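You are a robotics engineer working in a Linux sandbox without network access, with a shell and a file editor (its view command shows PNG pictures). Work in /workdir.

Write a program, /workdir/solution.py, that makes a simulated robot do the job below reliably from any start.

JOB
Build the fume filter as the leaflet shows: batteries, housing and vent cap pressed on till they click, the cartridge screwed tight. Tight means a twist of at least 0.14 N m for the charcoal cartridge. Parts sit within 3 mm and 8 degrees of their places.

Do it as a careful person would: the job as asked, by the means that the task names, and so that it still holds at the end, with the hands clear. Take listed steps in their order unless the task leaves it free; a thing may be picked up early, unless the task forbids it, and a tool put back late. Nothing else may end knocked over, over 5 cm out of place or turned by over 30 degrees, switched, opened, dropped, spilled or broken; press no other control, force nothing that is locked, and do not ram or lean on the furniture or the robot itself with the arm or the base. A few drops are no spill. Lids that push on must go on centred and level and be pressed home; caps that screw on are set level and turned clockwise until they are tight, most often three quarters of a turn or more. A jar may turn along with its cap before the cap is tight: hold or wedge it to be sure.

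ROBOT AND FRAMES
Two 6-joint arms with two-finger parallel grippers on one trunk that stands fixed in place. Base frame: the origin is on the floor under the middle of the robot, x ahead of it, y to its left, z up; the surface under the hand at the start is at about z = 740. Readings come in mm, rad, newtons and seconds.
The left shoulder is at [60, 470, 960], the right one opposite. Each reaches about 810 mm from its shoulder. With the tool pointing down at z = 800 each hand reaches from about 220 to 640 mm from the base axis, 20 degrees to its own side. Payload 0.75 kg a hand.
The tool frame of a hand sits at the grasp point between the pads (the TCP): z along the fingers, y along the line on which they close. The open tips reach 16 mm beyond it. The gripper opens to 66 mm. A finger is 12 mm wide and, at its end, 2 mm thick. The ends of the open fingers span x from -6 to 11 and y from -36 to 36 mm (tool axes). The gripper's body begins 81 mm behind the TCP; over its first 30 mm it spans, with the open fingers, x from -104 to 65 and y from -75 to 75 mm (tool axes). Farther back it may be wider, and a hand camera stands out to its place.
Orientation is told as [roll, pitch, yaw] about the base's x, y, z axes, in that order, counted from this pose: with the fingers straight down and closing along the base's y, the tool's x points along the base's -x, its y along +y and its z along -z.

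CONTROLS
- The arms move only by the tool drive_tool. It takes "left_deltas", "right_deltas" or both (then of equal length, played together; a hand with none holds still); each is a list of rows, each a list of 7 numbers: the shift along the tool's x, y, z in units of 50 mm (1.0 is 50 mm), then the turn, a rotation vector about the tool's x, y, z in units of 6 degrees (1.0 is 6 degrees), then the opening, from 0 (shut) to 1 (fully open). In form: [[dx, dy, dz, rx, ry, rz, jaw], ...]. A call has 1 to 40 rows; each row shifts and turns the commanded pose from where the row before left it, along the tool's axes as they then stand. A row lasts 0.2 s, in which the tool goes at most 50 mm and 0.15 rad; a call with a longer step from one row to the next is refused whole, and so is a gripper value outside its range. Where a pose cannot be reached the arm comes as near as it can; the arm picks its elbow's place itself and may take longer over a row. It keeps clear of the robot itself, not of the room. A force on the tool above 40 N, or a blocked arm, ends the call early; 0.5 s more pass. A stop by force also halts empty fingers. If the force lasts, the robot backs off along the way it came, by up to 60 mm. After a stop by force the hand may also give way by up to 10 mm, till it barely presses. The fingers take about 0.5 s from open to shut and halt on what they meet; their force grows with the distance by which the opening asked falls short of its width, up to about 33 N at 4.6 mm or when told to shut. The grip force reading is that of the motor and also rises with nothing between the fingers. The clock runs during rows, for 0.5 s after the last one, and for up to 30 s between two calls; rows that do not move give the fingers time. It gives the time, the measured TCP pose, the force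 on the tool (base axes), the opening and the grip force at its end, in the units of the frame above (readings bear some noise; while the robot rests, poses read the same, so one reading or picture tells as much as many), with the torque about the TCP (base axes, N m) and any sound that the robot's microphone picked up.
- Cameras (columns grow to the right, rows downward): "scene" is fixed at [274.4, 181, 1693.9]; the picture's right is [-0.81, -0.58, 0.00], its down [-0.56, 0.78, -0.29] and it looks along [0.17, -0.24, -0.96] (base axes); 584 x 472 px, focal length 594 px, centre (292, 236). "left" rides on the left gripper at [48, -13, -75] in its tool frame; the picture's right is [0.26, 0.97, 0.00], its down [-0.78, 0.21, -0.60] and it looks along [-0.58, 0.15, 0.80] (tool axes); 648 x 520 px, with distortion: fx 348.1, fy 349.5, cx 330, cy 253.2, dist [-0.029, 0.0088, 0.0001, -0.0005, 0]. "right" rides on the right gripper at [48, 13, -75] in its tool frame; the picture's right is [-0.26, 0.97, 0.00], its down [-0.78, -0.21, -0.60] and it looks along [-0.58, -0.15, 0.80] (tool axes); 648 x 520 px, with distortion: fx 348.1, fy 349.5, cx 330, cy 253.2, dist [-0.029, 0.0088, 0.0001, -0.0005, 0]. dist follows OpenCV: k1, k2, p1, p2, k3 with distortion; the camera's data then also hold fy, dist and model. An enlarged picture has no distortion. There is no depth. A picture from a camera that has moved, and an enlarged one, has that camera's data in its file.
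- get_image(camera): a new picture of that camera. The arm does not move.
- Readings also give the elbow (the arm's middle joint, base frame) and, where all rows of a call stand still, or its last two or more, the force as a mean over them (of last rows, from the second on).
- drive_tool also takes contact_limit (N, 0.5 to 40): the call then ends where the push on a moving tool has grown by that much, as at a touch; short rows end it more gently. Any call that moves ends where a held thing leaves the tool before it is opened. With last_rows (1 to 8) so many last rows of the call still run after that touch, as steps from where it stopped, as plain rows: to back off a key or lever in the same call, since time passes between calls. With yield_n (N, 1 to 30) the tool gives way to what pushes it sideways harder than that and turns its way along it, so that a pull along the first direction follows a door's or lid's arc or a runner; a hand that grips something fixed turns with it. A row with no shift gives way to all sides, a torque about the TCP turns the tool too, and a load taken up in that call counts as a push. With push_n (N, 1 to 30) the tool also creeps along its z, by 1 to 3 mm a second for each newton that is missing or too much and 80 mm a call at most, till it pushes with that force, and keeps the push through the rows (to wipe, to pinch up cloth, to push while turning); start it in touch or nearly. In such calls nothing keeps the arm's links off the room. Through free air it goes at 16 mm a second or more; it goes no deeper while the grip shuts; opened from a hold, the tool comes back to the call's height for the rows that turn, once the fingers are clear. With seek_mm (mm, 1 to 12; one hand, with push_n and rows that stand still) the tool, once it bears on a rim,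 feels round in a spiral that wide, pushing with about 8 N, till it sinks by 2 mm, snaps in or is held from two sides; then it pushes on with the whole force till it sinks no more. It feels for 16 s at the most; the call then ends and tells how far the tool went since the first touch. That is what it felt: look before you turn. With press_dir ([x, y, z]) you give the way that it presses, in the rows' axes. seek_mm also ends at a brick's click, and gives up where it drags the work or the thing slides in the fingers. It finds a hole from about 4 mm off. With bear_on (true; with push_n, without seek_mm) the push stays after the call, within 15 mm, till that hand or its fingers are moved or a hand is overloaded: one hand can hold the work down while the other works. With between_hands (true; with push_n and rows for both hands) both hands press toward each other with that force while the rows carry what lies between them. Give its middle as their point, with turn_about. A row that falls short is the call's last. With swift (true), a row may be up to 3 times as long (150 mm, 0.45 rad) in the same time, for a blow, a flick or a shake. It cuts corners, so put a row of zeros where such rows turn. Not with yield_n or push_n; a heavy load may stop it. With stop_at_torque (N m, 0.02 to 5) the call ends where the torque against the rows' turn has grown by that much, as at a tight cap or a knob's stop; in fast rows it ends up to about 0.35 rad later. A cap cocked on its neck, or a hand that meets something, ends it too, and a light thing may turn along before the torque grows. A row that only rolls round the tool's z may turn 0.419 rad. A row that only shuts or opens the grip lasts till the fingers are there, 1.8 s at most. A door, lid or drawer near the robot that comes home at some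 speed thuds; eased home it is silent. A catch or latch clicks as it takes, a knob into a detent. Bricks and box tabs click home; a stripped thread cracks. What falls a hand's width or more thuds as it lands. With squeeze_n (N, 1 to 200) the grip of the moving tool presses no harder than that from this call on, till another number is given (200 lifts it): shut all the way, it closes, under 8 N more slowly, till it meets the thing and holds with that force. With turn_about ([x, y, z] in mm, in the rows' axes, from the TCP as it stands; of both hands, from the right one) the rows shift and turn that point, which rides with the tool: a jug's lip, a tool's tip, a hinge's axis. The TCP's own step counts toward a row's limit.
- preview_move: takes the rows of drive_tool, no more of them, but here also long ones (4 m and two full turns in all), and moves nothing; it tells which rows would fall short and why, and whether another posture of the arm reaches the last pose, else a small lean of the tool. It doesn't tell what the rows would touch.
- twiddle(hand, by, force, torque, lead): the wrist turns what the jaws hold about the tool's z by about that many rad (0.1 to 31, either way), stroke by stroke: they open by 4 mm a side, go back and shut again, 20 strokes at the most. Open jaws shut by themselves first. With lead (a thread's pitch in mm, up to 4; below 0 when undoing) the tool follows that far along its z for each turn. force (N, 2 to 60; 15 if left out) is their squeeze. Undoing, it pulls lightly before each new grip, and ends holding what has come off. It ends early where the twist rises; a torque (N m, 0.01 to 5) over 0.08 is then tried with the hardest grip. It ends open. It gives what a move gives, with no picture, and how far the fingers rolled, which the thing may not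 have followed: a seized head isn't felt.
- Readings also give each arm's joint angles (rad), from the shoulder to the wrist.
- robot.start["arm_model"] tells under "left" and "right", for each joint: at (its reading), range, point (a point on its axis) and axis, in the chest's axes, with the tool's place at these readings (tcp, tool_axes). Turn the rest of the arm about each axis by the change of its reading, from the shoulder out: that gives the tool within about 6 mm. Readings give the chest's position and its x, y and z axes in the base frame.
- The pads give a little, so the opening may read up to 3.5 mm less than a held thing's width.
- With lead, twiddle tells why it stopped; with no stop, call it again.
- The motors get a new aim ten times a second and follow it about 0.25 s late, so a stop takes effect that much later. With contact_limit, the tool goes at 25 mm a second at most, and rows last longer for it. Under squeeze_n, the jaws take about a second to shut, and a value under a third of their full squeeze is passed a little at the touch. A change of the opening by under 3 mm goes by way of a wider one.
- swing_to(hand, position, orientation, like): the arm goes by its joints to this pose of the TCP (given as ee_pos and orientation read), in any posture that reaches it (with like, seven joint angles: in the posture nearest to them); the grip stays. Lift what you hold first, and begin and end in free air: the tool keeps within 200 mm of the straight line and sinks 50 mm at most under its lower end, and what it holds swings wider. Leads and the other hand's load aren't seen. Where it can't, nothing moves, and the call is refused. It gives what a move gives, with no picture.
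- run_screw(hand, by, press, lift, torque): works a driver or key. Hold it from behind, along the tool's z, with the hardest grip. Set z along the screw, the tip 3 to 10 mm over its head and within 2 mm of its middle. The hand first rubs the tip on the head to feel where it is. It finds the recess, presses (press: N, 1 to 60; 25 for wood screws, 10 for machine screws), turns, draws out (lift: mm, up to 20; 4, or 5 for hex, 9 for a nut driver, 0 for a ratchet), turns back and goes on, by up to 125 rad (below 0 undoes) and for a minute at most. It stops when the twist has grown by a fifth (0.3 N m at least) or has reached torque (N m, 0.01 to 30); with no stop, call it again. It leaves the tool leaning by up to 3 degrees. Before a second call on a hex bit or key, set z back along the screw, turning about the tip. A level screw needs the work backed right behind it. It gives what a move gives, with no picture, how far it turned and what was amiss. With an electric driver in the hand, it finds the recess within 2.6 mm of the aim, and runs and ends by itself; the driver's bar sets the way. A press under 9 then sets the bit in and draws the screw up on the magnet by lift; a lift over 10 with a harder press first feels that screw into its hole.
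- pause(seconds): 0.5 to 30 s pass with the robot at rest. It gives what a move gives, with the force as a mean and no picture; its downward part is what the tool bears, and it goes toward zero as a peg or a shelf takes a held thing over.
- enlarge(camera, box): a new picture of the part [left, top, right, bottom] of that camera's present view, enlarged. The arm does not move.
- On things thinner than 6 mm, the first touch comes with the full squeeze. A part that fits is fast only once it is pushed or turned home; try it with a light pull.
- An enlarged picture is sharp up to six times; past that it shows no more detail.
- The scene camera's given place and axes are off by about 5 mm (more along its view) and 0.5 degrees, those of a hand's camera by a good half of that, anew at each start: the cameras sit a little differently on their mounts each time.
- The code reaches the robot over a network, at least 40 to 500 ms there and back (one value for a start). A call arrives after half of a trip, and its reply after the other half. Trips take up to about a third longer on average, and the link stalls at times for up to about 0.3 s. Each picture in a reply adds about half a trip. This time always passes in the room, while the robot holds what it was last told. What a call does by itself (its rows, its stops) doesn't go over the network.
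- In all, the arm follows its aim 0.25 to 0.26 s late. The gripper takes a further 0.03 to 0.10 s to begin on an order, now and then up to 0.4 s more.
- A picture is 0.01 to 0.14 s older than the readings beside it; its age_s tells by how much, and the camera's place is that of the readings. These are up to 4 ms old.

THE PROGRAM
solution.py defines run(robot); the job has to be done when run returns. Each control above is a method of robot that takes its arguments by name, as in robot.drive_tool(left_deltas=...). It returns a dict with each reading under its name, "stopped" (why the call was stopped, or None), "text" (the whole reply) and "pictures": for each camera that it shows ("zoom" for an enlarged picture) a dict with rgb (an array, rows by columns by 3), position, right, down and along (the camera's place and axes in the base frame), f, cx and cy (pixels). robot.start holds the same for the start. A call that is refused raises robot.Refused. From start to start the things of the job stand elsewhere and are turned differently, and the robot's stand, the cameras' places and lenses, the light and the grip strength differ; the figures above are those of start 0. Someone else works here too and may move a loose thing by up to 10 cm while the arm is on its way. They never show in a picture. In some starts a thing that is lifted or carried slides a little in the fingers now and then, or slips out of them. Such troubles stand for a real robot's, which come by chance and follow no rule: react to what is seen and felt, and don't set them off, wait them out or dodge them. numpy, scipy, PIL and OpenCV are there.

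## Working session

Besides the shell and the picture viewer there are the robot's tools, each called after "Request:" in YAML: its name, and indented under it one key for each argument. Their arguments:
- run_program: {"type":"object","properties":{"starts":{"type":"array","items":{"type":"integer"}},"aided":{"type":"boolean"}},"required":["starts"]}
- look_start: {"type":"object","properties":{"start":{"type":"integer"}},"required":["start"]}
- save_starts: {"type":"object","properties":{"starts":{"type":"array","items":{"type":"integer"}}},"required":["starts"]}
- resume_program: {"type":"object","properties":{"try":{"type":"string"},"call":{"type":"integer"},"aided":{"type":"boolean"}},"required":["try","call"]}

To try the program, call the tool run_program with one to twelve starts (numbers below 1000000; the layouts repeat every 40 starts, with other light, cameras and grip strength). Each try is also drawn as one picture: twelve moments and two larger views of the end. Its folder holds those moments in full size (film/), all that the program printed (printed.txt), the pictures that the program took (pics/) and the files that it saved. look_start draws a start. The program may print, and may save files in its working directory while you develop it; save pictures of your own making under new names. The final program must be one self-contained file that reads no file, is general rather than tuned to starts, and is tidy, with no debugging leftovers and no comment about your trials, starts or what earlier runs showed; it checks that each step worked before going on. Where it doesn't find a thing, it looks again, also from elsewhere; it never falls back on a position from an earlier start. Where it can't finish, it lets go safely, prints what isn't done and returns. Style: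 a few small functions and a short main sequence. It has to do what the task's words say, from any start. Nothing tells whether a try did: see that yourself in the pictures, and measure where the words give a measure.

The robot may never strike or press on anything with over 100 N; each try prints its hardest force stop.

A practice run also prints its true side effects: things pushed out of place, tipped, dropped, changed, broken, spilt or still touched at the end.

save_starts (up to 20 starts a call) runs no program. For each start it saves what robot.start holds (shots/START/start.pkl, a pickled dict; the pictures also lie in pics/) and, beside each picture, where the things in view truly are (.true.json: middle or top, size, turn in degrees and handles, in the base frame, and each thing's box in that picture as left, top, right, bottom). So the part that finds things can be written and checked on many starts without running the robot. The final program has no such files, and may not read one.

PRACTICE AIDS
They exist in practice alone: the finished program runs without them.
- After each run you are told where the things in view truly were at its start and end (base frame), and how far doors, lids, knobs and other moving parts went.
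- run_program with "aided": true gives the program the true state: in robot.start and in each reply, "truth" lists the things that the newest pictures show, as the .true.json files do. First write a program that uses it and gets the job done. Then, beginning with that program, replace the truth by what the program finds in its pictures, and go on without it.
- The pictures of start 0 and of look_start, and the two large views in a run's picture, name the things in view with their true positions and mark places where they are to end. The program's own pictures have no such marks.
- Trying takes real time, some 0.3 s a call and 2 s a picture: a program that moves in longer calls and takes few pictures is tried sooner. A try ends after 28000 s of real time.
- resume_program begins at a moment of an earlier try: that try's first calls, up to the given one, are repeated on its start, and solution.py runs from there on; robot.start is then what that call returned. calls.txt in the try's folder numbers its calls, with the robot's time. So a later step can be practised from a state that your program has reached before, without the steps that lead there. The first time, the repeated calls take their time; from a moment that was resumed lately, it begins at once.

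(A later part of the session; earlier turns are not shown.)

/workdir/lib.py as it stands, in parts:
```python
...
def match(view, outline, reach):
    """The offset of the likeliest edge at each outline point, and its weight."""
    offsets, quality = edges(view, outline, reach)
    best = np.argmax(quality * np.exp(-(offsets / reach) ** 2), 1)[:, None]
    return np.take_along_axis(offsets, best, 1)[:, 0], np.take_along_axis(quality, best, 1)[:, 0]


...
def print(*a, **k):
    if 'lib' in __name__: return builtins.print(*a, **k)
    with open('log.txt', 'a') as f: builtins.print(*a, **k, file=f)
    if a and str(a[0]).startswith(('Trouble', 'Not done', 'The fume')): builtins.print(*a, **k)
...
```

```bash
cd /workdir; echo ==103; grep -B75 -A50 "does not go in" runs/059_start103/log.txt | grep -v "found\|reach housing\|held housing" | cut -c1-190; grep -h "PLAN fan\|dragged" runs/059_start{23,63,103}/log.txt
```

```text
==103
  #85      sight housing 0.88 moved [0.3 -0.5 0.0 | 0.0 0.0 0.0] slack [-2.5 8.1 -6.0 | 2.0 3.1 -0.8]
  #86      sight housing 0.88 moved [0.0 0.1 0.0 | 0.0 0.0 0.0] slack [-2.5 8.1 -6.2 | 1.9 3.2 -0.7]
    gripped 55.1 25.1
  #89      sight chassis 0.66 moved [0.1 -1.2 0.0 | 0.0 0.0 0.0] slack [0.3 11.4 -4.9 | 3.0 0.1 1.3]
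    check [0.2 -2.3 1.3 | 0.4 0.1 -0.1]
    line_up [0.4 -0.5 13.0 | 0.1 -0.1 0.1]
    DOWN housing [1.2 -0.2 9.6 | -0.1 0.2 0.2] [-7.5, 12.1, 10.4]
    PULL 18.09999999999991 [-2.6, 4.9, -2.0]
    MISSED
    line_up [0.2 -0.3 12.3 | -0.1 0.3 0.0]
    DOWN housing [1.7 0.2 9.6 | -0.1 0.6 0.4] [-5.0, 7.1, 13.2]
    PULL 14.799999999999955 [5.7, -9.5, -2.4]
    MISSED
    line_up [-2.3 1.6 13.0 | 0.1 1.8 0.1]
    line_up [0.6 1.6 13.0 | 0.0 0.0 -0.2]
    line_up [-0.1 -0.4 13.2 | 0.1 -0.1 -0.2]
    DOWN housing [1.2 -1.5 10.9 | -0.2 0.1 -0.4] [-5.5, 7.5, 7.4]
    PULL 20.199999999999932 [4.8, -8.2, -1.9]
    MISSED
    line_up [0.0 -1.4 16.0 | -0.3 0.0 0.0]
    line_up [0.1 1.0 14.8 | -0.1 -0.2 0.1]
    line_up [0.8 -0.8 15.8 | 0.1 -0.2 0.1]
    line_up [-2.2 -0.2 11.6 | 0.1 0.2 0.0]
    line_up [0.2 0.5 15.6 | 0.1 0.1 0.1]
    DOWN housing [4.8 -0.6 10.8 | -0.1 0.1 -0.3] [-4.1, 5.0, 11.0]
    PULL 16.899999999999977 [2.1, -3.4, -2.4]
    MISSED
    line_up [1.4 -1.2 16.9 | -0.1 -0.1 -0.0]
    line_up [2.1 -0.8 16.5 | -0.3 -0.3 -0.1]
    line_up [-1.7 2.3 10.8 | 0.3 0.1 0.1]
    line_up [0.3 0.2 14.1 | -0.0 -0.2 -0.1]
    DOWN housing [2.8 -2.1 10.8 | 0.1 0.2 -0.3] [-4.3, 9.1, 10.7]
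    PULL 15.5 [1.9, -3.4, -1.5]
    MISSED
    line_up [4.1 -4.1 21.9 | 0.1 -2.1 -1.1]
    line_up [-0.4 1.4 10.7 | 0.1 0.5 0.1]
    line_up [-0.8 1.1 10.4 | 0.1 0.3 0.3]
    line_up [-1.3 0.4 11.1 | -0.1 0.4 0.1]
    line_up [-0.8 -0.4 12.8 | 0.1 0.3 -0.1]
    line_up [-1.6 0.6 11.4 | 0.2 0.3 0.1]
    line_up [-1.0 0.4 14.5 | -0.1 -0.0 0.3]
    DOWN housing [3.3 -0.8 11.2 | -0.3 0.1 -0.3] [-6.1, 9.1, 8.5]
    PULL 14.399999999999977 [3.2, -4.0, -3.6]
    MISSED
Trouble: the housing does not go in
TRUTH 261 chas 409,-59,0 y141; fan 409,-60,11 y-129; dust 372,172,0 y-22; batt 374,-31,11 y141; batt 444,-88,11 y140 TILT2; hous 409,-63,54 y140 TILT1; cart 342,99,0 y-36; vent 560,-123,0 y1
    set down [1.6 1.0 1.6 | 0.3 -0.3 -0.0] [-7.7, 5.0, 10.6]
TRUTH 274 chas 409,-59,0 y141; fan 409,-60,11 y-129; dust 372,172,0 y-22; batt 374,-31,11 y141; batt 444,-88,11 y140 TILT2; hous 458,109,0 y88; cart 342,99,0 y-36; vent 560,-123,0 y168;
PLAN housing 2.1L24/56(1.5,1.1) True 274
  #118      sight chassis 0.62 moved [-0.2 0.4 0.0 | 0.0 0.0 0.0] slack [1.5 13.4 -4.8 | 2.1 0.6 0.4]
  #119      sight chassis 0.60 moved [-0.2 -1.9 0.0 | 0.0 0.0 0.0] slack [1.5 13.4 -4.1 | 2.8 -0.2 1.2]
  #120      sight chassis 0.59 moved [0.5 -1.2 0.0 | 0.0 0.0 0.0] slack [1.5 13.4 -3.1 | 2.8 -0.3 0.9]
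  #121      sight housing 0.94 moved [1.8 -2.8 0.0 | 0.0 0.0 0.0] slack [-2.9 10.8 -5.4 | 3.1 2.4 -0.8]
  #122      sight housing 0.92 moved [0.9 -0.2 0.0 | 0.0 0.0 0.0] slack [-2.9 10.8 -5.6 | 2.8 2.6 -0.9]
  #123      sight housing 0.92 moved [0.1 -0.0 0.0 | 0.0 0.0 0.0] slack [-2.9 10.8 -5.6 | 2.8 2.6 -0.8]
  #124      sight housing 0.90 moved [0.9 -0.7 0.0 | 0.0 0.0 0.0] slack [-2.9 10.8 -5.2 | 2.6 2.7 -1.1]
  #125      sight housing 0.90 moved [-0.0 0.2 0.0 | 0.0 0.0 0.0] slack [-2.9 10.8 -5.7 | 2.6 2.7 -1.0]
    gripped 55.2 24.9
  #128      sight chassis 0.69 moved [0.4 -0.3 0.0 | 0.0 0.0 0.0] slack [1.7 12.7 -6.0 | 2.9 0.4 0.5]
    check [-0.2 -1.1 2.6 | -0.3 0.6 0.5]
    line_up [0.2 -0.5 12.0 | 0.1 -0.1 -0.2]
    DOWN housing [1.3 -0.3 3.6 | -0.1 -0.5 -0.3] [-4.7, 7.7, 2.4]
      >> 582.6 left ['heard: snap']
    pressed 3 [-2.4, 2.5, 4.0]
The housing is latched.
TRUTH 312 chas 409,-59,0 y141; fan 409,-59,11 y-129; dust 372,172,0 y-22; batt 374,-31,11 y141; batt 444,-87,11 y140 TILT2; hous 409,-59,11 y141; cart 342,99,0 y-36; vent 560,-123,0 y168;
PLAN cartridge 4.4R24/50(1.0,2.0)[340,107>390,-175] False 312
  #131      sight cartridge 0.78 moved [0.6 -1.4 0.0 | 0.0 0.0 -0.4] slack [-4.7 14.0 2.5 | 0.7 -1.8 1.5]
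  #132      sight cartridge 0.81 moved [0.6 0.1 0.0 | 0.0 0.0 -0.0] slack [-4.7 14.0 2.7 | 0.7 -1.7 1.5]
    reach cartridge 38 [-0.7 -0.9 0.1 | -0.2 0.4 0.3]
  #133      sight cartridge 0.83 moved [0.5 0.0 0.0 | 0.0 0.0 -0.0] slack [-4.7 14.0 2.8 | 0.6 -1.6 1.5]
    reach cartridge 0 [-2.2 0.0 -0.5 | 0.1 0.2 -0.1]
  #134      sight cartridge 0.84 moved [0.0 -0.0 0.0 | 0.0 0.0 -0.1] slack [-4.7 14.0 2.6 | 0.6 -1.6 1.5]
    reach cartridge 0 [0.5 -0.5 0.4 | -0.1 -0.3 -0.1]
    gripped 48.4 25.0
  #135      held cartridge 0.80 change [0.3 0.1 0.0 | 0.1 -0.2 -0.2] width 48.4
  #136      held cartridge 0.80 change [-0.1 -0.0 -0.0 | 0.0 -0.0 0.3] width 48.4
    dragged [2.6, 1.0, -1.6] 46.6
PLAN fan 11.2L40/46(0.8,1.2) SLIDES[638,26>593,56] False 30
    dragged [2.4, -1.7, 0.7] 51.3
PLAN fan 5.1L32/40(0.8,1.4) True 45
    dragged [6.0, 6.4, -0.3] 46.2
PLAN fan 11.6L40/46(0.8,1.1) SLIDES[622,21>592,51] False 28
    dragged [3.7, -2.2, -0.1] 51.1
PLAN fan 7.9L40/40(0.8,0.9)[590,45>365,-175] False 43
PLAN fan 0.6R8/40(1.9,1.3) True 69
PLAN fan 0.6R8/40(2.1,1.3) True 73
    dragged [5.1, -3.4, 1.3] 46.6
PLAN fan 11.3L40/46(0.8,1.2) SLIDES[625,40>595,70] False 30
    dragged [2.6, -1.7, 0.0] 51.1
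PLAN fan 7.3L40/40(0.9,1.4) True 51
```

```bash
cd /workdir; tail -3 runs/059_start22/log.txt | cut -c1-260; python - <<'E'
import glob,re,collections
R=collections.defaultdict(list)
for f in sorted(glob.glob('runs/04[1-9]_*/log.txt')+glob.glob('runs/05*/log.txt')):
    for blk in open(f).read().split('PLAN ')[1:]:
        m=re.match(r'([a-z ]+) ([\d.]+)([LR])(-?\d+)/(\d+)\(([\d.]+),([\d.]+)\) True',blk)
        if m and ('DOWN' in blk or 'snap' in blk):
            R[m.group(1)].append((int(m.group(4)),float(m.group(7)),blk.count('MISSED'),f.split('/')[1]))
for k,v in R.items():
    print(k,len(v))
    for lean in sorted({x[0] for x in v}):
        w=[x for x in v if x[0]==lean]; print('   lean',lean,'n',len(w),'misses',[(x[2],x[1]) for x in w if x[2]])
E
```

```text
TRUTH 384 chas 404,-70,0 y-17; fan 404,-70,11 y-107; dust 404,-70,93 y60; batt 361,-57,11 y-16 TILT1; batt 447,-83,11 y162 TILT1; hous 404,-70,11 y-17; cart 404,-70,43 y19; vent 404,-70,94 y50;
      found chassis (0, 0.0) 1.06 [405.1 -69.8 740.0 | 0.0 0.0 163.0] 1
The fume filter is built.
fan 65
   lean 8 n 36 misses [(1, 1.3)]
   lean 16 n 17 misses [(2, 1.5)]
   lean 24 n 5 misses []
   lean 32 n 6 misses []
   lean 40 n 1 misses []
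battery 128
   lean 0 n 6 misses []
   lean 8 n 43 misses [(1, 1.1), (1, 1.2), (2, 1.1), (1, 1.1)]
   lean 16 n 41 misses [(1, 1.1), (1, 1.2)]
   lean 24 n 22 misses [(1, 1.2), (1, 1.1), (1, 0.9)]
   lean 32 n 13 misses [(1, 1.0), (1, 1.7)]
   lean 40 n 3 misses []
housing 67
   lean 0 n 3 misses []
   lean 8 n 30 misses [(1, 1.1)]
   lean 16 n 16 misses [(1, 1.2), (2, 1.3), (5, 1.3), (1, 1.2)]
   lean 24 n 14 misses [(1, 1.5), (1, 1.4), (1, 1.6), (6, 1.1)]
   lean 32 n 2 misses [(1, 0.9)]
   lean 40 n 2 misses [(2, 1.0), (6, 1.1)]
cartridge 64
   lean 0 n 64 misses [(2, 1.1)]
dust filter 64
   lean 8 n 32 misses []
   lean 16 n 13 misses []
   lean 24 n 9 misses []
   lean 32 n 10 misses []
vent cap 65
   lean 0 n 4 misses []
   lean 8 n 9 misses []
   lean 16 n 24 misses []
   lean 24 n 9 misses []
   lean 32 n 16 misses []
   lean 40 n 3 misses []
```

```bash
cd /workdir; ls; wc -l src/*; cat build.sh
```

```text
__pycache__
an1.py
an3.py
build.sh
cal1.py
cart1.py
dimfit.py
dimfit2.py
ed.py
exp1.py
exp2.py
exp3.py
exp4.py
exp5.py
exp6.py
exp7.py
exp8.py
exp9.py
fingfit.py
head7.py
hop1.py
hop2.py
hop3.py
hop4.py
hop5.py
hop6.py
kin0.py
lay.py
lay2.py
lay3.py
lib.py
log.sh
m.png
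m.sh
mont.py
pics
plantest.py
pt2.py
pt3.py
pt4.py
pt5.py
pt6.py
pt7.py
pt8.py
pt9.py
runs
shots
sol_034.py
sol_057.py
solution.py
src
src_029
src_036
src_040
src_041
src_044
src_049
src_051
src_055
src_057
st1.py
st2.py
start0
sum.sh
sv1.py
sv2.py
sv3.py
sv4.py
sv5.py
sv6.py
t2.py
t5.py
t6.py
tmp
tr1.py
tr2.py
tr3.py
vt.py
x1.py
x2.py
x3.py
x4.py
x5.py
x6.py
x7.py
  161 src/a_geom.py
   57 src/b_parts.py
  147 src/c_see.py
   42 src/d_kin.py
  159 src/e_arm.py
  378 src/f_plan.py
   92 src/g_survey.py
  388 src/h_job.py
  185 src/h_main.py
   94 src/y_debug.py
 1703 total
#!/bin/bash
# build.sh dev|final [extra files]
cd /workdir; m=$1; shift
F="src/a_geom.py src/b_parts.py src/c_see.py src/d_kin.py src/e_arm.py src/f_plan.py $(ls src/g_*.py src/h_*.py 2>/dev/null)"
if [ $m = final ]; then cat $F | grep -v '#D$' > solution.py; elif [ $m = lib ]; then cat $F src/y_debug.py > lib.py; else cat $F src/y_debug.py "$@" > solution.py; fi
```

```bash
cd /workdir; cat src/h_job.py src/h_main.py
```

```text
# ---------------------------------------------------------------- what the hand's camera tells

# How far a thing may lie from where it is expected, in mm and rad.
UNSEEN = (12, 12, 12, 0.05, 0.05, 0.1)   # at first sight
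PERCHED = (12, 12, 15, 0.2, 0.2, 0.2)    # at first sight, on the assembly
ROUGH = (12, 12, 5, 0.025, 0.025, 0.05)  # with the arm's slack known
CLOSE = (2, 2, 2, 0.01, 0.01, 0.015)     # from one look to the next
SPUN = (3, 3, 2, 0.01, 0.01, 0.2)        # when it may have turned along with the cartridge


def sight(arm, view, thing, blockers, spread):
    """Find a thing on the table near where the map has it, and correct the map and the arm's slack by it."""
    guess, wide, perched = inv(view.pose) @ thing.pose, spread in (UNSEEN, ROUGH), thing.pose[2, 3] > TABLE + 1
    spread = PERCHED if perched and wide else spread
    T, score = search(view, thing.pieces, guess, spread, blockers, *((90, 0.9) if wide else (24, 0.62)))
    if thing.name == "vent cap" and thing.posture == UPRIGHT:
        T, score = best_fit(view, thing.pieces, [T @ spin(deg(a)) for a in (0, -7.5, 7.5)], guess, spread[:5] + (1,), blockers)
    DEBUG_draw(view, [(thing.pieces, T, blockers)], "see " + thing.name)  #D
    if score < (0.47 if wide else 0.25):
        raise Trouble(f"the {thing.name} is not where it was")
    seen = view.pose @ T
    if perched:
        print("      perched", thing.name, "%.2f" % score, show(seen))  #D
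        thing.pose = seen
        return
    turned = thing.radius < 50 or spread == SPUN or abs(yaw_of(inv(thing.pose) @ seen)) > deg(15)  # else the map's turn is the surer
    before = thing.pose  #D
    yaw = yaw_of(seen if turned else thing.pose)
    place = arm.tool[:2, 3] - (spin(yaw) @ inv(T) @ inv(arm.mount))[:2, 3]
    thing.pose = flat(*(place + 0.6 * wide * (thing.pose[:2, 3] - place)), yaw)
    arm.fix(thing.pose @ inv(T) @ inv(arm.mount))
    print("      sight", thing.name, "%.2f" % score, "moved", show(inv(before) @ thing.pose), "slack", show(pose(*arm.slack)))  #D


def in_hand(arm, view):
    """See where the held part now sits between the fingers. It can slide along the pads and turn about the line they close on."""
    thing, pads = arm.load.thing, inv(arm.hold) @ shift(z=PADS)
    axes = np.array([twist(pads @ untwist(v) @ inv(pads)) for v in np.eye(6) * 1e-3]).T * 1e3
    own = np.diag([0, 0, 0, 0, 0, 0.01 * (thing.kind.sides == ROUND)])
    tight, wide = (axes @ np.diag(np.square([mm, across, mm, 0.006, rad, 0.006])) @ axes.T + own
                   for mm, across, rad in ((0.7, 0.3, 0.015), (6, 1.2, 0.2)))
    guess, blockers = inv(arm.mount) @ arm.hold, [arm.fingers()]
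    T, score = refine(view, thing.pieces, guess, guess, tight, blockers, (4, 3, 2, 2))
    if score < 0.92:
        other = search(view, thing.pieces, guess, wide, blockers, 40, 0.62)
        T, score = other if other[1] > np.clip(0.72, score + 0.1, score + 0.2) else (T, score)
    DEBUG_draw(view, [(thing.pieces, T, blockers)], "held " + thing.name)  #D
    print("      held", thing.name, "%.2f" % score, "change", show(inv(guess) @ T), "width", arm.width)  #D
    if score < 0.3 or arm.width < 15:
        raise Trouble(f"the {thing.name} is not in the hand")
    arm.hold = arm.mount @ T


def lie(arm, part, base, seat):
    """How the part that was mounted last lies to its seat."""
    view = arm.view()
    sight(arm, view, base, [arm.fingers(), (part.pieces, inv(view.pose) @ base.pose @ seat, 4.0)], SPUN)
    camera = inv(arm.tool @ arm.mount)
    guess, blockers = camera @ base.pose @ seat, [arm.fingers(), (base.pieces[:-len(part.pieces)], camera @ base.pose, -0.5)]
    starts = [guess @ shift(z=z) for z in (0, 3, 6)]
    starts += [slid for start in starts for slid in slide(view, part.pieces, start, 24, blockers)]
    T, score = best_fit(view, part.pieces, starts, guess, [2, 2, 4, 0.04, 0.04, 0.04], blockers, reaches=(6, 4, 3, 2))
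    DEBUG_draw(view, [(part.pieces, T, blockers)], "lie " + part.name)  #D
    print("      lie", part.name, "%.2f" % score, show(inv(guess) @ T))  #D
    if score < 0.3:
        raise Trouble(f"the {part.name} is not on its seat")
    return inv(guess) @ T


def within(error, millimetres, degrees):
    return norm(error[:2, 3]) < millimetres and norm(turn_of(error)) < deg(degrees)


def seated(part, error, millimetres, degrees):
    return error[2, 3] < part.kind.inside and within(error, millimetres, degrees)


# ---------------------------------------------------------------- taking and placing

SEARCH = ((0, 0), (0, 0), (-1.3, 0), (1.3, 0), (0, -1.3), (0, 1.3))  # where a seat is tried for, in turn
LIGHT_GRIP = 7  # N: too light to pull the housing off by the cartridge


def bulk(arm):
    """Points on the hand and on what it holds, in the tool's frame."""
    return np.vstack([hand_points(OPEN), *([apply(arm.hold, arm.load.thing.hull)] if arm.load else [])])


def carry(arm, goal, things):
    """Lift the hand over what stands along its way, go to above the goal, and come down to it."""
    points = bulk(arm)
    if norm(goal[:2, 3] - arm.tool[:2, 3]) < 25 and norm(turn_of(inv(goal) @ arm.tool)) < 0.2:
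        return arm.move(goal)
    way = [arm.chain.tool(q) for q in arm.arc(goal)]
    trace, hang = np.array([T[:2, 3] for T in way]), max(T[2, 3] - apply(T, points)[:, 2].min() for T in [*way, arm.tool, goal])
    top = max([TABLE] + [thing.pose[2, 3] + thing.top for thing in things if norm(trace - thing.pose[:2, 3]).min() < thing.radius + 100])
    start, end = (shift(z=max(top + 25 + hang - T[2, 3], 0)) @ T for T in (arm.tool, goal))
    if norm(start[:3, 3] - arm.tool[:3, 3]) > 1:
        arm.move(start, 20)
    arm.travel(arm.arc(end))
    if norm(end[:3, 3] - goal[:3, 3]) > 1:
        arm.move(goal, 20)


def reach(grasp, others):
    """Bring the open fingers around a thing, or down on its ledge. Returns the thing's pose in the tool's frame."""
    arm, thing, grip = grasp.arm, grasp.thing, grasp.grip
    turned, over = inv(thing.pose) @ grasp.start, thing.top - grip.tips + 7

    def goal(rise):
        return shift(z=rise) @ thing.pose @ turned @ inv(grasp.hold)

    arm.jaw = opening_for(grip)
    carry(arm, goal(over) @ shift(z=-30), [thing, *others])
    sight(arm, arm.view(), thing, [arm.fingers()], UNSEEN)
    for rise in (over, 6 * grip.ledge):
        for _ in range(4):
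            arm.move(goal(rise), 8)
            sight(arm, arm.view(), thing, [arm.fingers()], CLOSE)
            error = inv(grasp.hold) @ inv(goal(rise)) @ arm.tool @ grasp.hold
            print("    reach", thing.name, rise, show(error))  #D
            if within(error, 2, 2) and (rise or abs(error[2, 3]) < 2.5):
                break
        if not within(error, 6, 6):
            raise Trouble(f"the hand cannot get at the {thing.name}")
    if grip.ledge:
        arm.follow(arm.line(goal(-2), 3), relax=False)
    return untwist(twist(inv(arm.tool) @ goal(0)) * (1, 0, 1, 0, 1, 0)) @ grasp.hold


def take_hold(grasp, others):
    arm, hold = grasp.arm, reach(grasp, others)
    if grasp.grip.ledge:
        arm.rest()
    arm.grip(0)
    print("    gripped", arm.width, arm.reply[arm.hand + "_grasp_force"])  #D
    if abs(arm.width + 1.2 - grasp.grip.width) > grasp.grip.play:
        raise Trouble(f"the fingers missed the {grasp.thing.name}")
    return hold


def pick(grasp, others):
    """Take a part from the table. One that slides far down in the fingers is put back."""
    arm = grasp.arm
    arm.hold, arm.load = take_hold(grasp, others), grasp._replace(cost=0)
    arm.move(shift(z=15) @ arm.tool)
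    in_hand(arm, arm.view())
    slid = -(inv(grasp.hold) @ arm.hold)[2, 3]
    if slid > 9:
        arm.move(shift(z=min(slid - 15, 0)) @ arm.tool)
        let_go(arm)
        withdraw(arm)
        raise Trouble(f"the {grasp.thing.name} slid down in the fingers")


def can_level(arm, place, others, base=None):
    """Whether the hand can still bring its part level to a place, the way the part has slid in the fingers."""
    return (tilt_of(inv(arm.load.hold) @ arm.hold) < deg(6)
            or easiest(arm.load._replace(hold=arm.hold), place, others, base, sides=1)[1] is not None)


def let_go(arm):
    arm.rest()
    arm.grip(arm.width + 9)


def withdraw(arm):
    arm.load = None
    arm.move(shift(z=45) @ arm.tool)


def drag(grasp, others):
    """Slide a thing along the mat: the assembly, which is too heavy to lift, or a part that lies too far out for a proper grip."""
    take_hold(grasp, others)
    grasp.arm.follow(grasp.arm.line(shift(*(grasp.end - grasp.start)[:2, 3]) @ grasp.arm.tool, 6))
    print("    dragged", grasp.arm.reply[grasp.arm.hand + "_contact_force"], grasp.arm.width)  #D
    let_go(grasp.arm)
    withdraw(grasp.arm)


def set_down(arm, spot, others):
    """Stand the held part on the mat."""
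    thing = arm.load.thing

    def foot(tool):
        return apply(tool @ arm.hold, thing.hull)[:, 2].min() - TABLE

    def goal(rise):
        tool = spot @ inv(arm.hold if can_level(arm, spot, others) else arm.load.hold)
        return shift(z=rise - foot(tool)) @ tool

    carry(arm, goal(12), others)
    with contextlib.suppress(Trouble):
        in_hand(arm, arm.view())
    arm.move(goal(7))
    arm.follow(arm.line(goal(-4), 4), relax=False)
    stands = arm.tool @ arm.hold
    print("    set down", show(inv(spot) @ stands), arm.reply[arm.hand + "_contact_force"])  #D
    if foot(arm.tool) > 13:
        raise Trouble(f"something lies where the {thing.name} was to stand")
    thing.pose = flat(*stands[:2, 3], yaw_of(stands))
    let_go(arm)
    withdraw(arm)


def relocate(grasp, others):
    """Take a part to another spot on the mat, turning it a quarter toward upright if that is the plan."""
    arm = grasp.arm
    pick(grasp, others)
    if grasp.rights:
        posture, step = grasp.thing.turned_back()
        grasp.thing.lay(posture)
        arm.hold, arm.load = arm.hold @ step, arm.load._replace(hold=grasp.hold @ step)
    set_down(arm, grasp.end, others)


def look(arm, base, spread=CLOSE):
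    """Take one picture of the held part and, unless it hides that, of the assembly."""
    view, thing = arm.view(), arm.load.thing
    in_hand(arm, view)
    if spread != CLOSE or not thing.kind.hides:
        sight(arm, view, base, [arm.fingers(), (thing.pieces, inv(arm.mount) @ arm.hold, 1.0)], spread)


def rehearse(grasp, base, seat, others):
    """Look at a seat with the empty hand, from where it will hold the part. Returns the assembly's pose and the arm's slack there."""
    arm = grasp.arm
    arm.jaw = OPEN
    for rise, spread in ((45, UNSEEN), (4, CLOSE), (4, CLOSE)):
        carry(arm, shift(z=grasp.thing.kind.entry + rise) @ base.pose @ seat @ inv(grasp.hold), [base, *others])
        sight(arm, arm.view(), base, [arm.fingers()], spread)
    return base.pose, arm.slack


def vantage(arm, goal, base, others):
    """The pose near a goal from which the camera learns most of the assembly, past hand and part, and whether it sees any."""
    blockers = [arm.fingers(), (arm.load.thing.pieces, inv(arm.mount) @ arm.hold, 6.0)]
    points = np.vstack([bulk(arm), apply(arm.hold, arm.load.thing.rim - (0, 0, 5))])

    def worth(tool):
        q, T = arm.joints(tool), inv(tool @ arm.mount) @ base.pose
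        room = min([25] + [other.gap(apply(tool, points)) for other in others])
        outline = Outline(arm.lens, base.pieces, T, blockers, 8.0)
        if room < 20 or q[2] < 0.55 or np.minimum(q - LOW, HIGH - q).min() < 0.05 or len(outline.points) < 12:
            return -np.inf
        J = leverage(arm.lens, outline, T)[arm.lens.shows(outline.pixels, 30)] * ROUGH
        return np.linalg.slogdet(J.T @ J / 16 + np.eye(6))[1] - norm(tool[:3, 3] - goal[:3, 3]) / 25

    heading = spin(yaw_of(goal @ pose(axes=DOWN)))
    offsets = itertools.product((50, 30, 10), (0, 25, -25, -50), (0, -30, 30, -55, 55, -80, 80))
    best = max((shift(*apply(heading, (x, y, z))) @ goal for z, x, y in offsets), key=worth)
    return best, np.isfinite(worth(best))


def over_seat(arm, base, seat, others, rise):
    """The tool's pose that has the held part level, so far above its seat."""
    if not can_level(arm, base.pose @ seat, others, base):
        raise Trouble(f"the {arm.load.thing.name} has slid too far in the fingers")
    return shift(z=rise) @ base.pose @ seat @ inv(arm.hold)


def bring_over(arm, base, seat, others, rehearsed):
    """Carry the held part to above its seat, with a look at the assembly on the way."""
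    rise = max(base.top - seat[2, 3], arm.load.thing.kind.entry) + 8
    base.pose, arm.slack = rehearsed or (base.pose, arm.slack)
    viewpoint, in_sight = vantage(arm, over_seat(arm, base, seat, others, rise), base, others)
    carry(arm, viewpoint, [base, *others])
    expected = inv(arm.tool) @ base.pose
    look(arm, base, ROUGH if in_sight or not rehearsed else CLOSE)
    print("    check" if rehearsed else "    seen", show(inv(expected) @ inv(arm.tool) @ base.pose))  #D
    if rehearsed and within(inv(expected) @ inv(arm.tool) @ base.pose, 4, 2.2):
        base.pose, arm.slack = rehearsed
    carry(arm, over_seat(arm, base, seat, others, rise), others)


def line_up(arm, base, seat, others):
    """Bring the held part to just above its seat."""
    for _ in range(7):
        arm.move(over_seat(arm, base, seat, others, arm.load.thing.kind.entry + 4), 8)
        look(arm, base)
        error = inv(base.pose @ seat) @ arm.tool @ arm.hold
        print("    line_up", show(error))  #D
        if within(error, 0.8, 1.2):
            break
    if not within(error, 4, 4):
        raise Trouble(f"the {arm.load.thing.name} cannot be lined up with its seat")


def holds_fast(arm, pull):
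    """Try to lift the held part by so many mm, which the soft joints make a light pull. Returns whether it stayed."""
    height = arm.read[2, 3]
    arm.follow(arm.line(shift(z=pull) @ arm.tool))
    print("    PULL", arm.read[2, 3] - height, arm.reply[arm.hand + "_contact_force"])  #D
    return arm.read[2, 3] < height + 0.45 * pull


def insert(arm, base, seat, others):
    """Lower the held part into its seat and, if it is one to be pressed, press it till it clicks. Returns whether it latched."""
    snaps, thing, kind = arm.snaps, arm.load.thing, arm.load.thing.kind
    for offset in SEARCH:
        line_up(arm, base, seat @ shift(*offset), others)
        if thing.name == "cartridge":
            arm.grip(0, LIGHT_GRIP)
        arm.follow(arm.line(over_seat(arm, base, seat @ shift(*offset), others, kind.sinks), 2.5), relax=False)
        if thing.name == "vent cap":
            arm.rest()  # a click during the picture would go unheard
        if arm.snaps > snaps:
            return True
        look(arm, base)
        error = inv(base.pose @ seat) @ arm.tool @ arm.hold
        print("    DOWN", thing.name, show(error), arm.reply[arm.hand + "_contact_force"])  #D
        if not kind.press and seated(thing, error, 2.5, 4):
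            return False
        pressed = kind.press and seated(thing, error, 4, 3)
        if pressed and arm.press(kind.press) or holds_fast(arm, kind.entry + 8) and pressed:
            return True
        print("    MISSED")  #D
    raise Trouble(f"the {thing.name} does not go in")


# ---------------------------------------------------------------- screwing the cartridge on

def wind(arm, q, angle):
    """Command the wrist to turn on clockwise from the angles q, which follow. Returns the twist that it then feels."""
    start = q.copy()
    q[5] += angle * arm.chain.sense
    if not arm.command([(start + q) / 2, q, q]):
        raise Trouble("the cartridge could not be turned")
    print(" %.2f" % -np.dot(arm.reply[arm.hand + "_wrist_torque"], arm.read[:3, 2]), end="")  #D
    return -np.dot(arm.reply[arm.hand + "_wrist_torque"], arm.read[:3, 2])


def stroke(arm):
    """Turn the cartridge as far as the wrist goes, bearing down against the joints' friction. Returns whether it ran home."""
    arm.grip(0, LIGHT_GRIP)
    arm.rest()
    q, stiff = arm.pushing(8), 0
    while q[5] * arm.chain.sense < WRIST - 0.8 and stiff < 3:
        stiff = stiff + 1 if wind(arm, q, 0.05 if stiff else 0.3) > TIGHT else 0
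    print("  stroke", arm.reply[arm.hand + "_contact_force"], arm.width)  #D
    arm.rest()
    return stiff == 3


def tighten(arm):
    """Give it a last firm twist, pushing down so that the chassis stays. Returns whether the twist was well over tight."""
    arm.grip(0, 18)
    arm.follow(arm.line(shift(z=-2) @ arm.tool, 2), relax=False)
    q, twists = arm.pushing(6), [0.0, 0.0]
    while len(twists) < 12 and twists[-2] < 2.5 * TIGHT:
        twists = sorted(twists + [wind(arm, q, 0.05)])
    print("  TIGHTEN", ["%.2f" % t for t in twists[-2:]], arm.reply[arm.hand + "_contact_force"], arm.width)  #D
    print(f"The cartridge bears a twist of {twists[-2]:.2f} N m.")
    return twists[-2] > 1.7 * TIGHT


def new_stroke(arm, part, base, seat):
    """Open the hand, turn the wrist back and centre the fingers on the cartridge again."""
    hold = next(holds(part.kind.grips))[2]

    def centred(error):
        place = base.pose @ seat @ shift(*error[:3, 3])
        return place @ spin(yaw_of(inv(place) @ arm.tool @ hold)) @ inv(hold)

    arm.grip(OPEN)
    q = arm.joints(centred(lie(arm, part, base, seat)))
    arm.travel([np.r_[q[:5], a] for a in np.linspace(arm.chain.joints(arm.read)[5], -WRIST * arm.chain.sense, 40)])
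    for _ in range(3):
        goal = centred(lie(arm, part, base, seat))
        print("    centre", show(inv(goal) @ arm.tool))  #D
        if within(inv(goal) @ arm.tool, 1.2, 1.5):
            break
        arm.move(goal)


def screw(bench, arm):
    """Screw down the cartridge that the hand is around, till it is tight or the housing's latch is heard to let go."""
    part, seat = Thing("cartridge"), KINDS["cartridge"].seats[0]
    for _ in range(7):
        if stroke(arm) and not bench.unlatched() and lie(arm, part, bench.base, seat)[2, 3] < 3:
            bench.untight = not tighten(arm)
        if bench.unlatched() or not bench.untight:
            arm.grip(OPEN)
            return withdraw(arm)
        new_stroke(arm, part, bench.base, seat)
    raise Trouble("the cartridge does not tighten")


# ---------------------------------------------------------------- the job

def scene_chart(bench):
    corners = bench.scene.project(apply(inv(bench.scene.pose), list(itertools.product(*BENCH, (TABLE, TABLE + 60)))))
    box = [int(v) for v in np.clip([corners.min(0), corners.max(0)], 0, bench.scene.size - 1).ravel()]
    return Chart(View(bench.robot.enlarge(camera="scene", box=box)["pictures"]["zoom"]))


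def park(bench):
    for arm in bench.arms:
        if norm(arm.tool[:3, 3] - arm.home[:3, 3]) > 40:
            carry(arm, arm.home, bench.others())
        if arm.astray:
            arm.restate_aim()


def heap(bench, chart):
    """A dropped housing that has come to lie on other things, and those things. They keep their places on the map."""
    for part in bench.loose:
        if part.name == "housing" and part.name in bench.fallen:
            score, at = max(chart.finds(part, 18), key=lambda find: find[0], default=(0, np.eye(4)))
            under = [other for other in bench.others(part) if Thing(part.name, at).gap(apply(other.pose, other.rim) + (0, 0, 28)) < -3]
            if score > 0.85 and under:
                print("      heap", "%.2f" % score, show(at), [other.name for other in under])  #D
                part.pose = at
                return [part, *under]
    return []


def survey(bench):
    """Find everything anew with the arms out of the way: by the scene camera, and what it misses by the hands' cameras."""
    park(bench)
    chart = scene_chart(bench)
    bench.mat, heaped = chart.mat, heap(bench, chart)
    missing = chart.locate([thing for thing in (bench.base, *bench.loose) if thing not in heaped], (), bench.fallen)
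    for arm in bench.arms:
        if missing:
            arm.jaw = OPEN
            carry(arm, pose((300, -(90 + bench.troubles % 3 * 60) * arm.chain.sense, 1060), DOWN), [])
            missing = Chart(arm.view()).locate(missing, bench.others(*missing), bench.fallen)
            park(bench)
    bench.fallen |= {thing.name for thing in missing}
    if missing:
        raise Trouble("not found: " + ", ".join(thing.name for thing in missing))


def put_away(bench, arm):
    """Stand the part that a hand holds on a free spot of the mat, away from where the hand has been."""
    thing = arm.load.thing
    arm.move(shift(z=20) @ arm.tool)
    if scene_chart(bench).locate([bench.base]):
        Chart(arm.view()).locate([bench.base])
    grasp = to_better_place(bench, thing, [arm.load], [Thing("cartridge", flat(*arm.tool[:2, 3], 0))])
    set_down(arm, grasp.end if grasp.arm else arm.load.start, bench.others(thing))


def free_hands(bench):
    """After a mishap, put away what a hand still has between its fingers, and open them."""
    for arm in bench.arms:
        for _ in range(2):
            if arm.load:
                arm.grip(0)
            if arm.load and arm.width > 15:
                tries(bench, lambda bench: put_away(bench, arm))
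        if arm.jaw == 0:
            let_go(arm)
            withdraw(arm)
        arm.load = None


def come_down(bench, grips):
    """Bring a hand down on the assembly with one of these grips. Returns the grasp."""
    grasp = cheapest(grasps_at(bench, bench.base, grips))
    if not grasp.arm:
        raise Trouble("the assembly is out of reach")
    reach(grasp, bench.loose)
    return grasp


def mount(bench, grasp):
    """Take a part, put it in its seat and fasten it."""
    arm, part, base = grasp.arm, grasp.thing, bench.base
    seat, others = inv(base.pose) @ grasp.end, bench.others(part, base)
    rehearsed = part.kind.hides and rehearse(grasp, base, seat, [part, *others])
    pick(grasp, [base, *others])
    bring_over(arm, base, seat, others, rehearsed)
    clicked = insert(arm, base, seat, others)
    built, screwed = base.plus(part, seat), part.name == "cartridge"
    if not screwed:
        let_go(arm)
        if not clicked and not seated(part, lie(arm, part, built, seat), 3, 8):
            raise Trouble(f"the {part.name} does not stay in its seat")
    arm.load, bench.base, bench.untight = None, built, screwed
    bench.steps.pop(0)
    bench.loose.remove(part)
    bench.cap_loose = part.name == "vent cap" and not clicked
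    print(f"The {part.name} is {'latched' if clicked else 'in place'}.")
    if part.kind.press:
        bench.relatched()
    if screwed:
        screw(bench, arm)
    else:
        withdraw(arm)


def press_home(bench, name, grips):
    """Press with the fingertips till a latch snaps. If none does, twice, the part has to be all the way down already."""
    snaps = bench.snaps()
    for force in (15, 21):
        grasp = come_down(bench, grips)
        if bench.snaps() == snaps:
            grasp.arm.press(force)
        height = (grasp.arm.tool @ grasp.hold)[2, 3]
        print("  TIPS", bench.snaps() > snaps, "%.1f" % (height - TABLE))  #D
        withdraw(grasp.arm)
        if bench.snaps() > snaps:
            print(f"The {name} is latched.")
            return
    if height > TABLE + 1.5:
        raise Trouble(f"the {name} does not latch")


def size_up(bench):
    """If the next part is at the edge of reach, look with the nearer hand how far out it truly lies."""
    for part in bench.loose:
        arm = min(bench.arms, key=lambda arm: norm(part.pose[:3, 3] - arm.chain.shoulder))
        x, y, _ = part.pose[:3, 3] - arm.chain.shoulder
        if part.name == bench.steps[0][0] and np.hypot(x, y) > FAR + 40:
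            arm.jaw, heading = OPEN, flat(*arm.chain.shoulder[:2], np.arctan2(y, x), TABLE + part.top + 45)
            carry(arm, heading @ pose((min(np.hypot(x, y) - 55, 670), 0, 0), turn((0, -deg(32), 0)) @ DOWN), bench.others())
            sight(arm, arm.view(), part, [arm.fingers()], UNSEEN)
            park(bench)


def advance(bench):
    """Make the next move."""
    if bench.unlatched():
        press_home(bench, "housing", ON_HOUSING)
        bench.relatched()
        bench.cap_loose = not bench.steps  # it may have been the cap that let go
    elif bench.cap_loose:
        press_home(bench, "vent cap", ON_CAP)  # its click in a firm grip would jolt the housing off
        bench.cap_loose = False
    elif bench.untight and not bench.too_far_to_screw():
        screw(bench, come_down(bench, ON_CARTRIDGE).arm)
    else:
        size_up(bench)
        grasp = next_grasp(bench)
        print("PLAN", grasp.thing.name, desc(grasp), grasp.mounts, bench.robot.n)  #D
        others = bench.others(grasp.thing)
        if grasp.slides:
            drag(grasp, others)
        elif grasp.mounts:
            mount(bench, grasp)
        else:
            relocate(grasp, others)


def tries(bench, *steps):
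    """Take these steps in turn. Returns whether all went well."""
    try:
        for step in steps:
            step(bench)
    except (Trouble, ValueError, bench.robot.Refused) as trouble:
        print("Trouble:", trouble)
        bench.troubles += 1
        bench.fallen |= {arm.load.thing.name for arm in bench.arms if arm.load}
        return False
    return True


def run(robot):
    robot = Counted(robot)  #D
    bench = Bench(robot)
    for _ in range(60):
        ready = tries(bench, free_hands, survey)
        if not bench.undone() or bench.troubles > 12:
            break
        if ready:
            checkpoint(bench)  #D
            tries(bench, advance)
    tries(bench, free_hands, park)
    print("Not done: " + "; ".join(bench.undone()) if bench.undone() else "The fume filter is built.")
```

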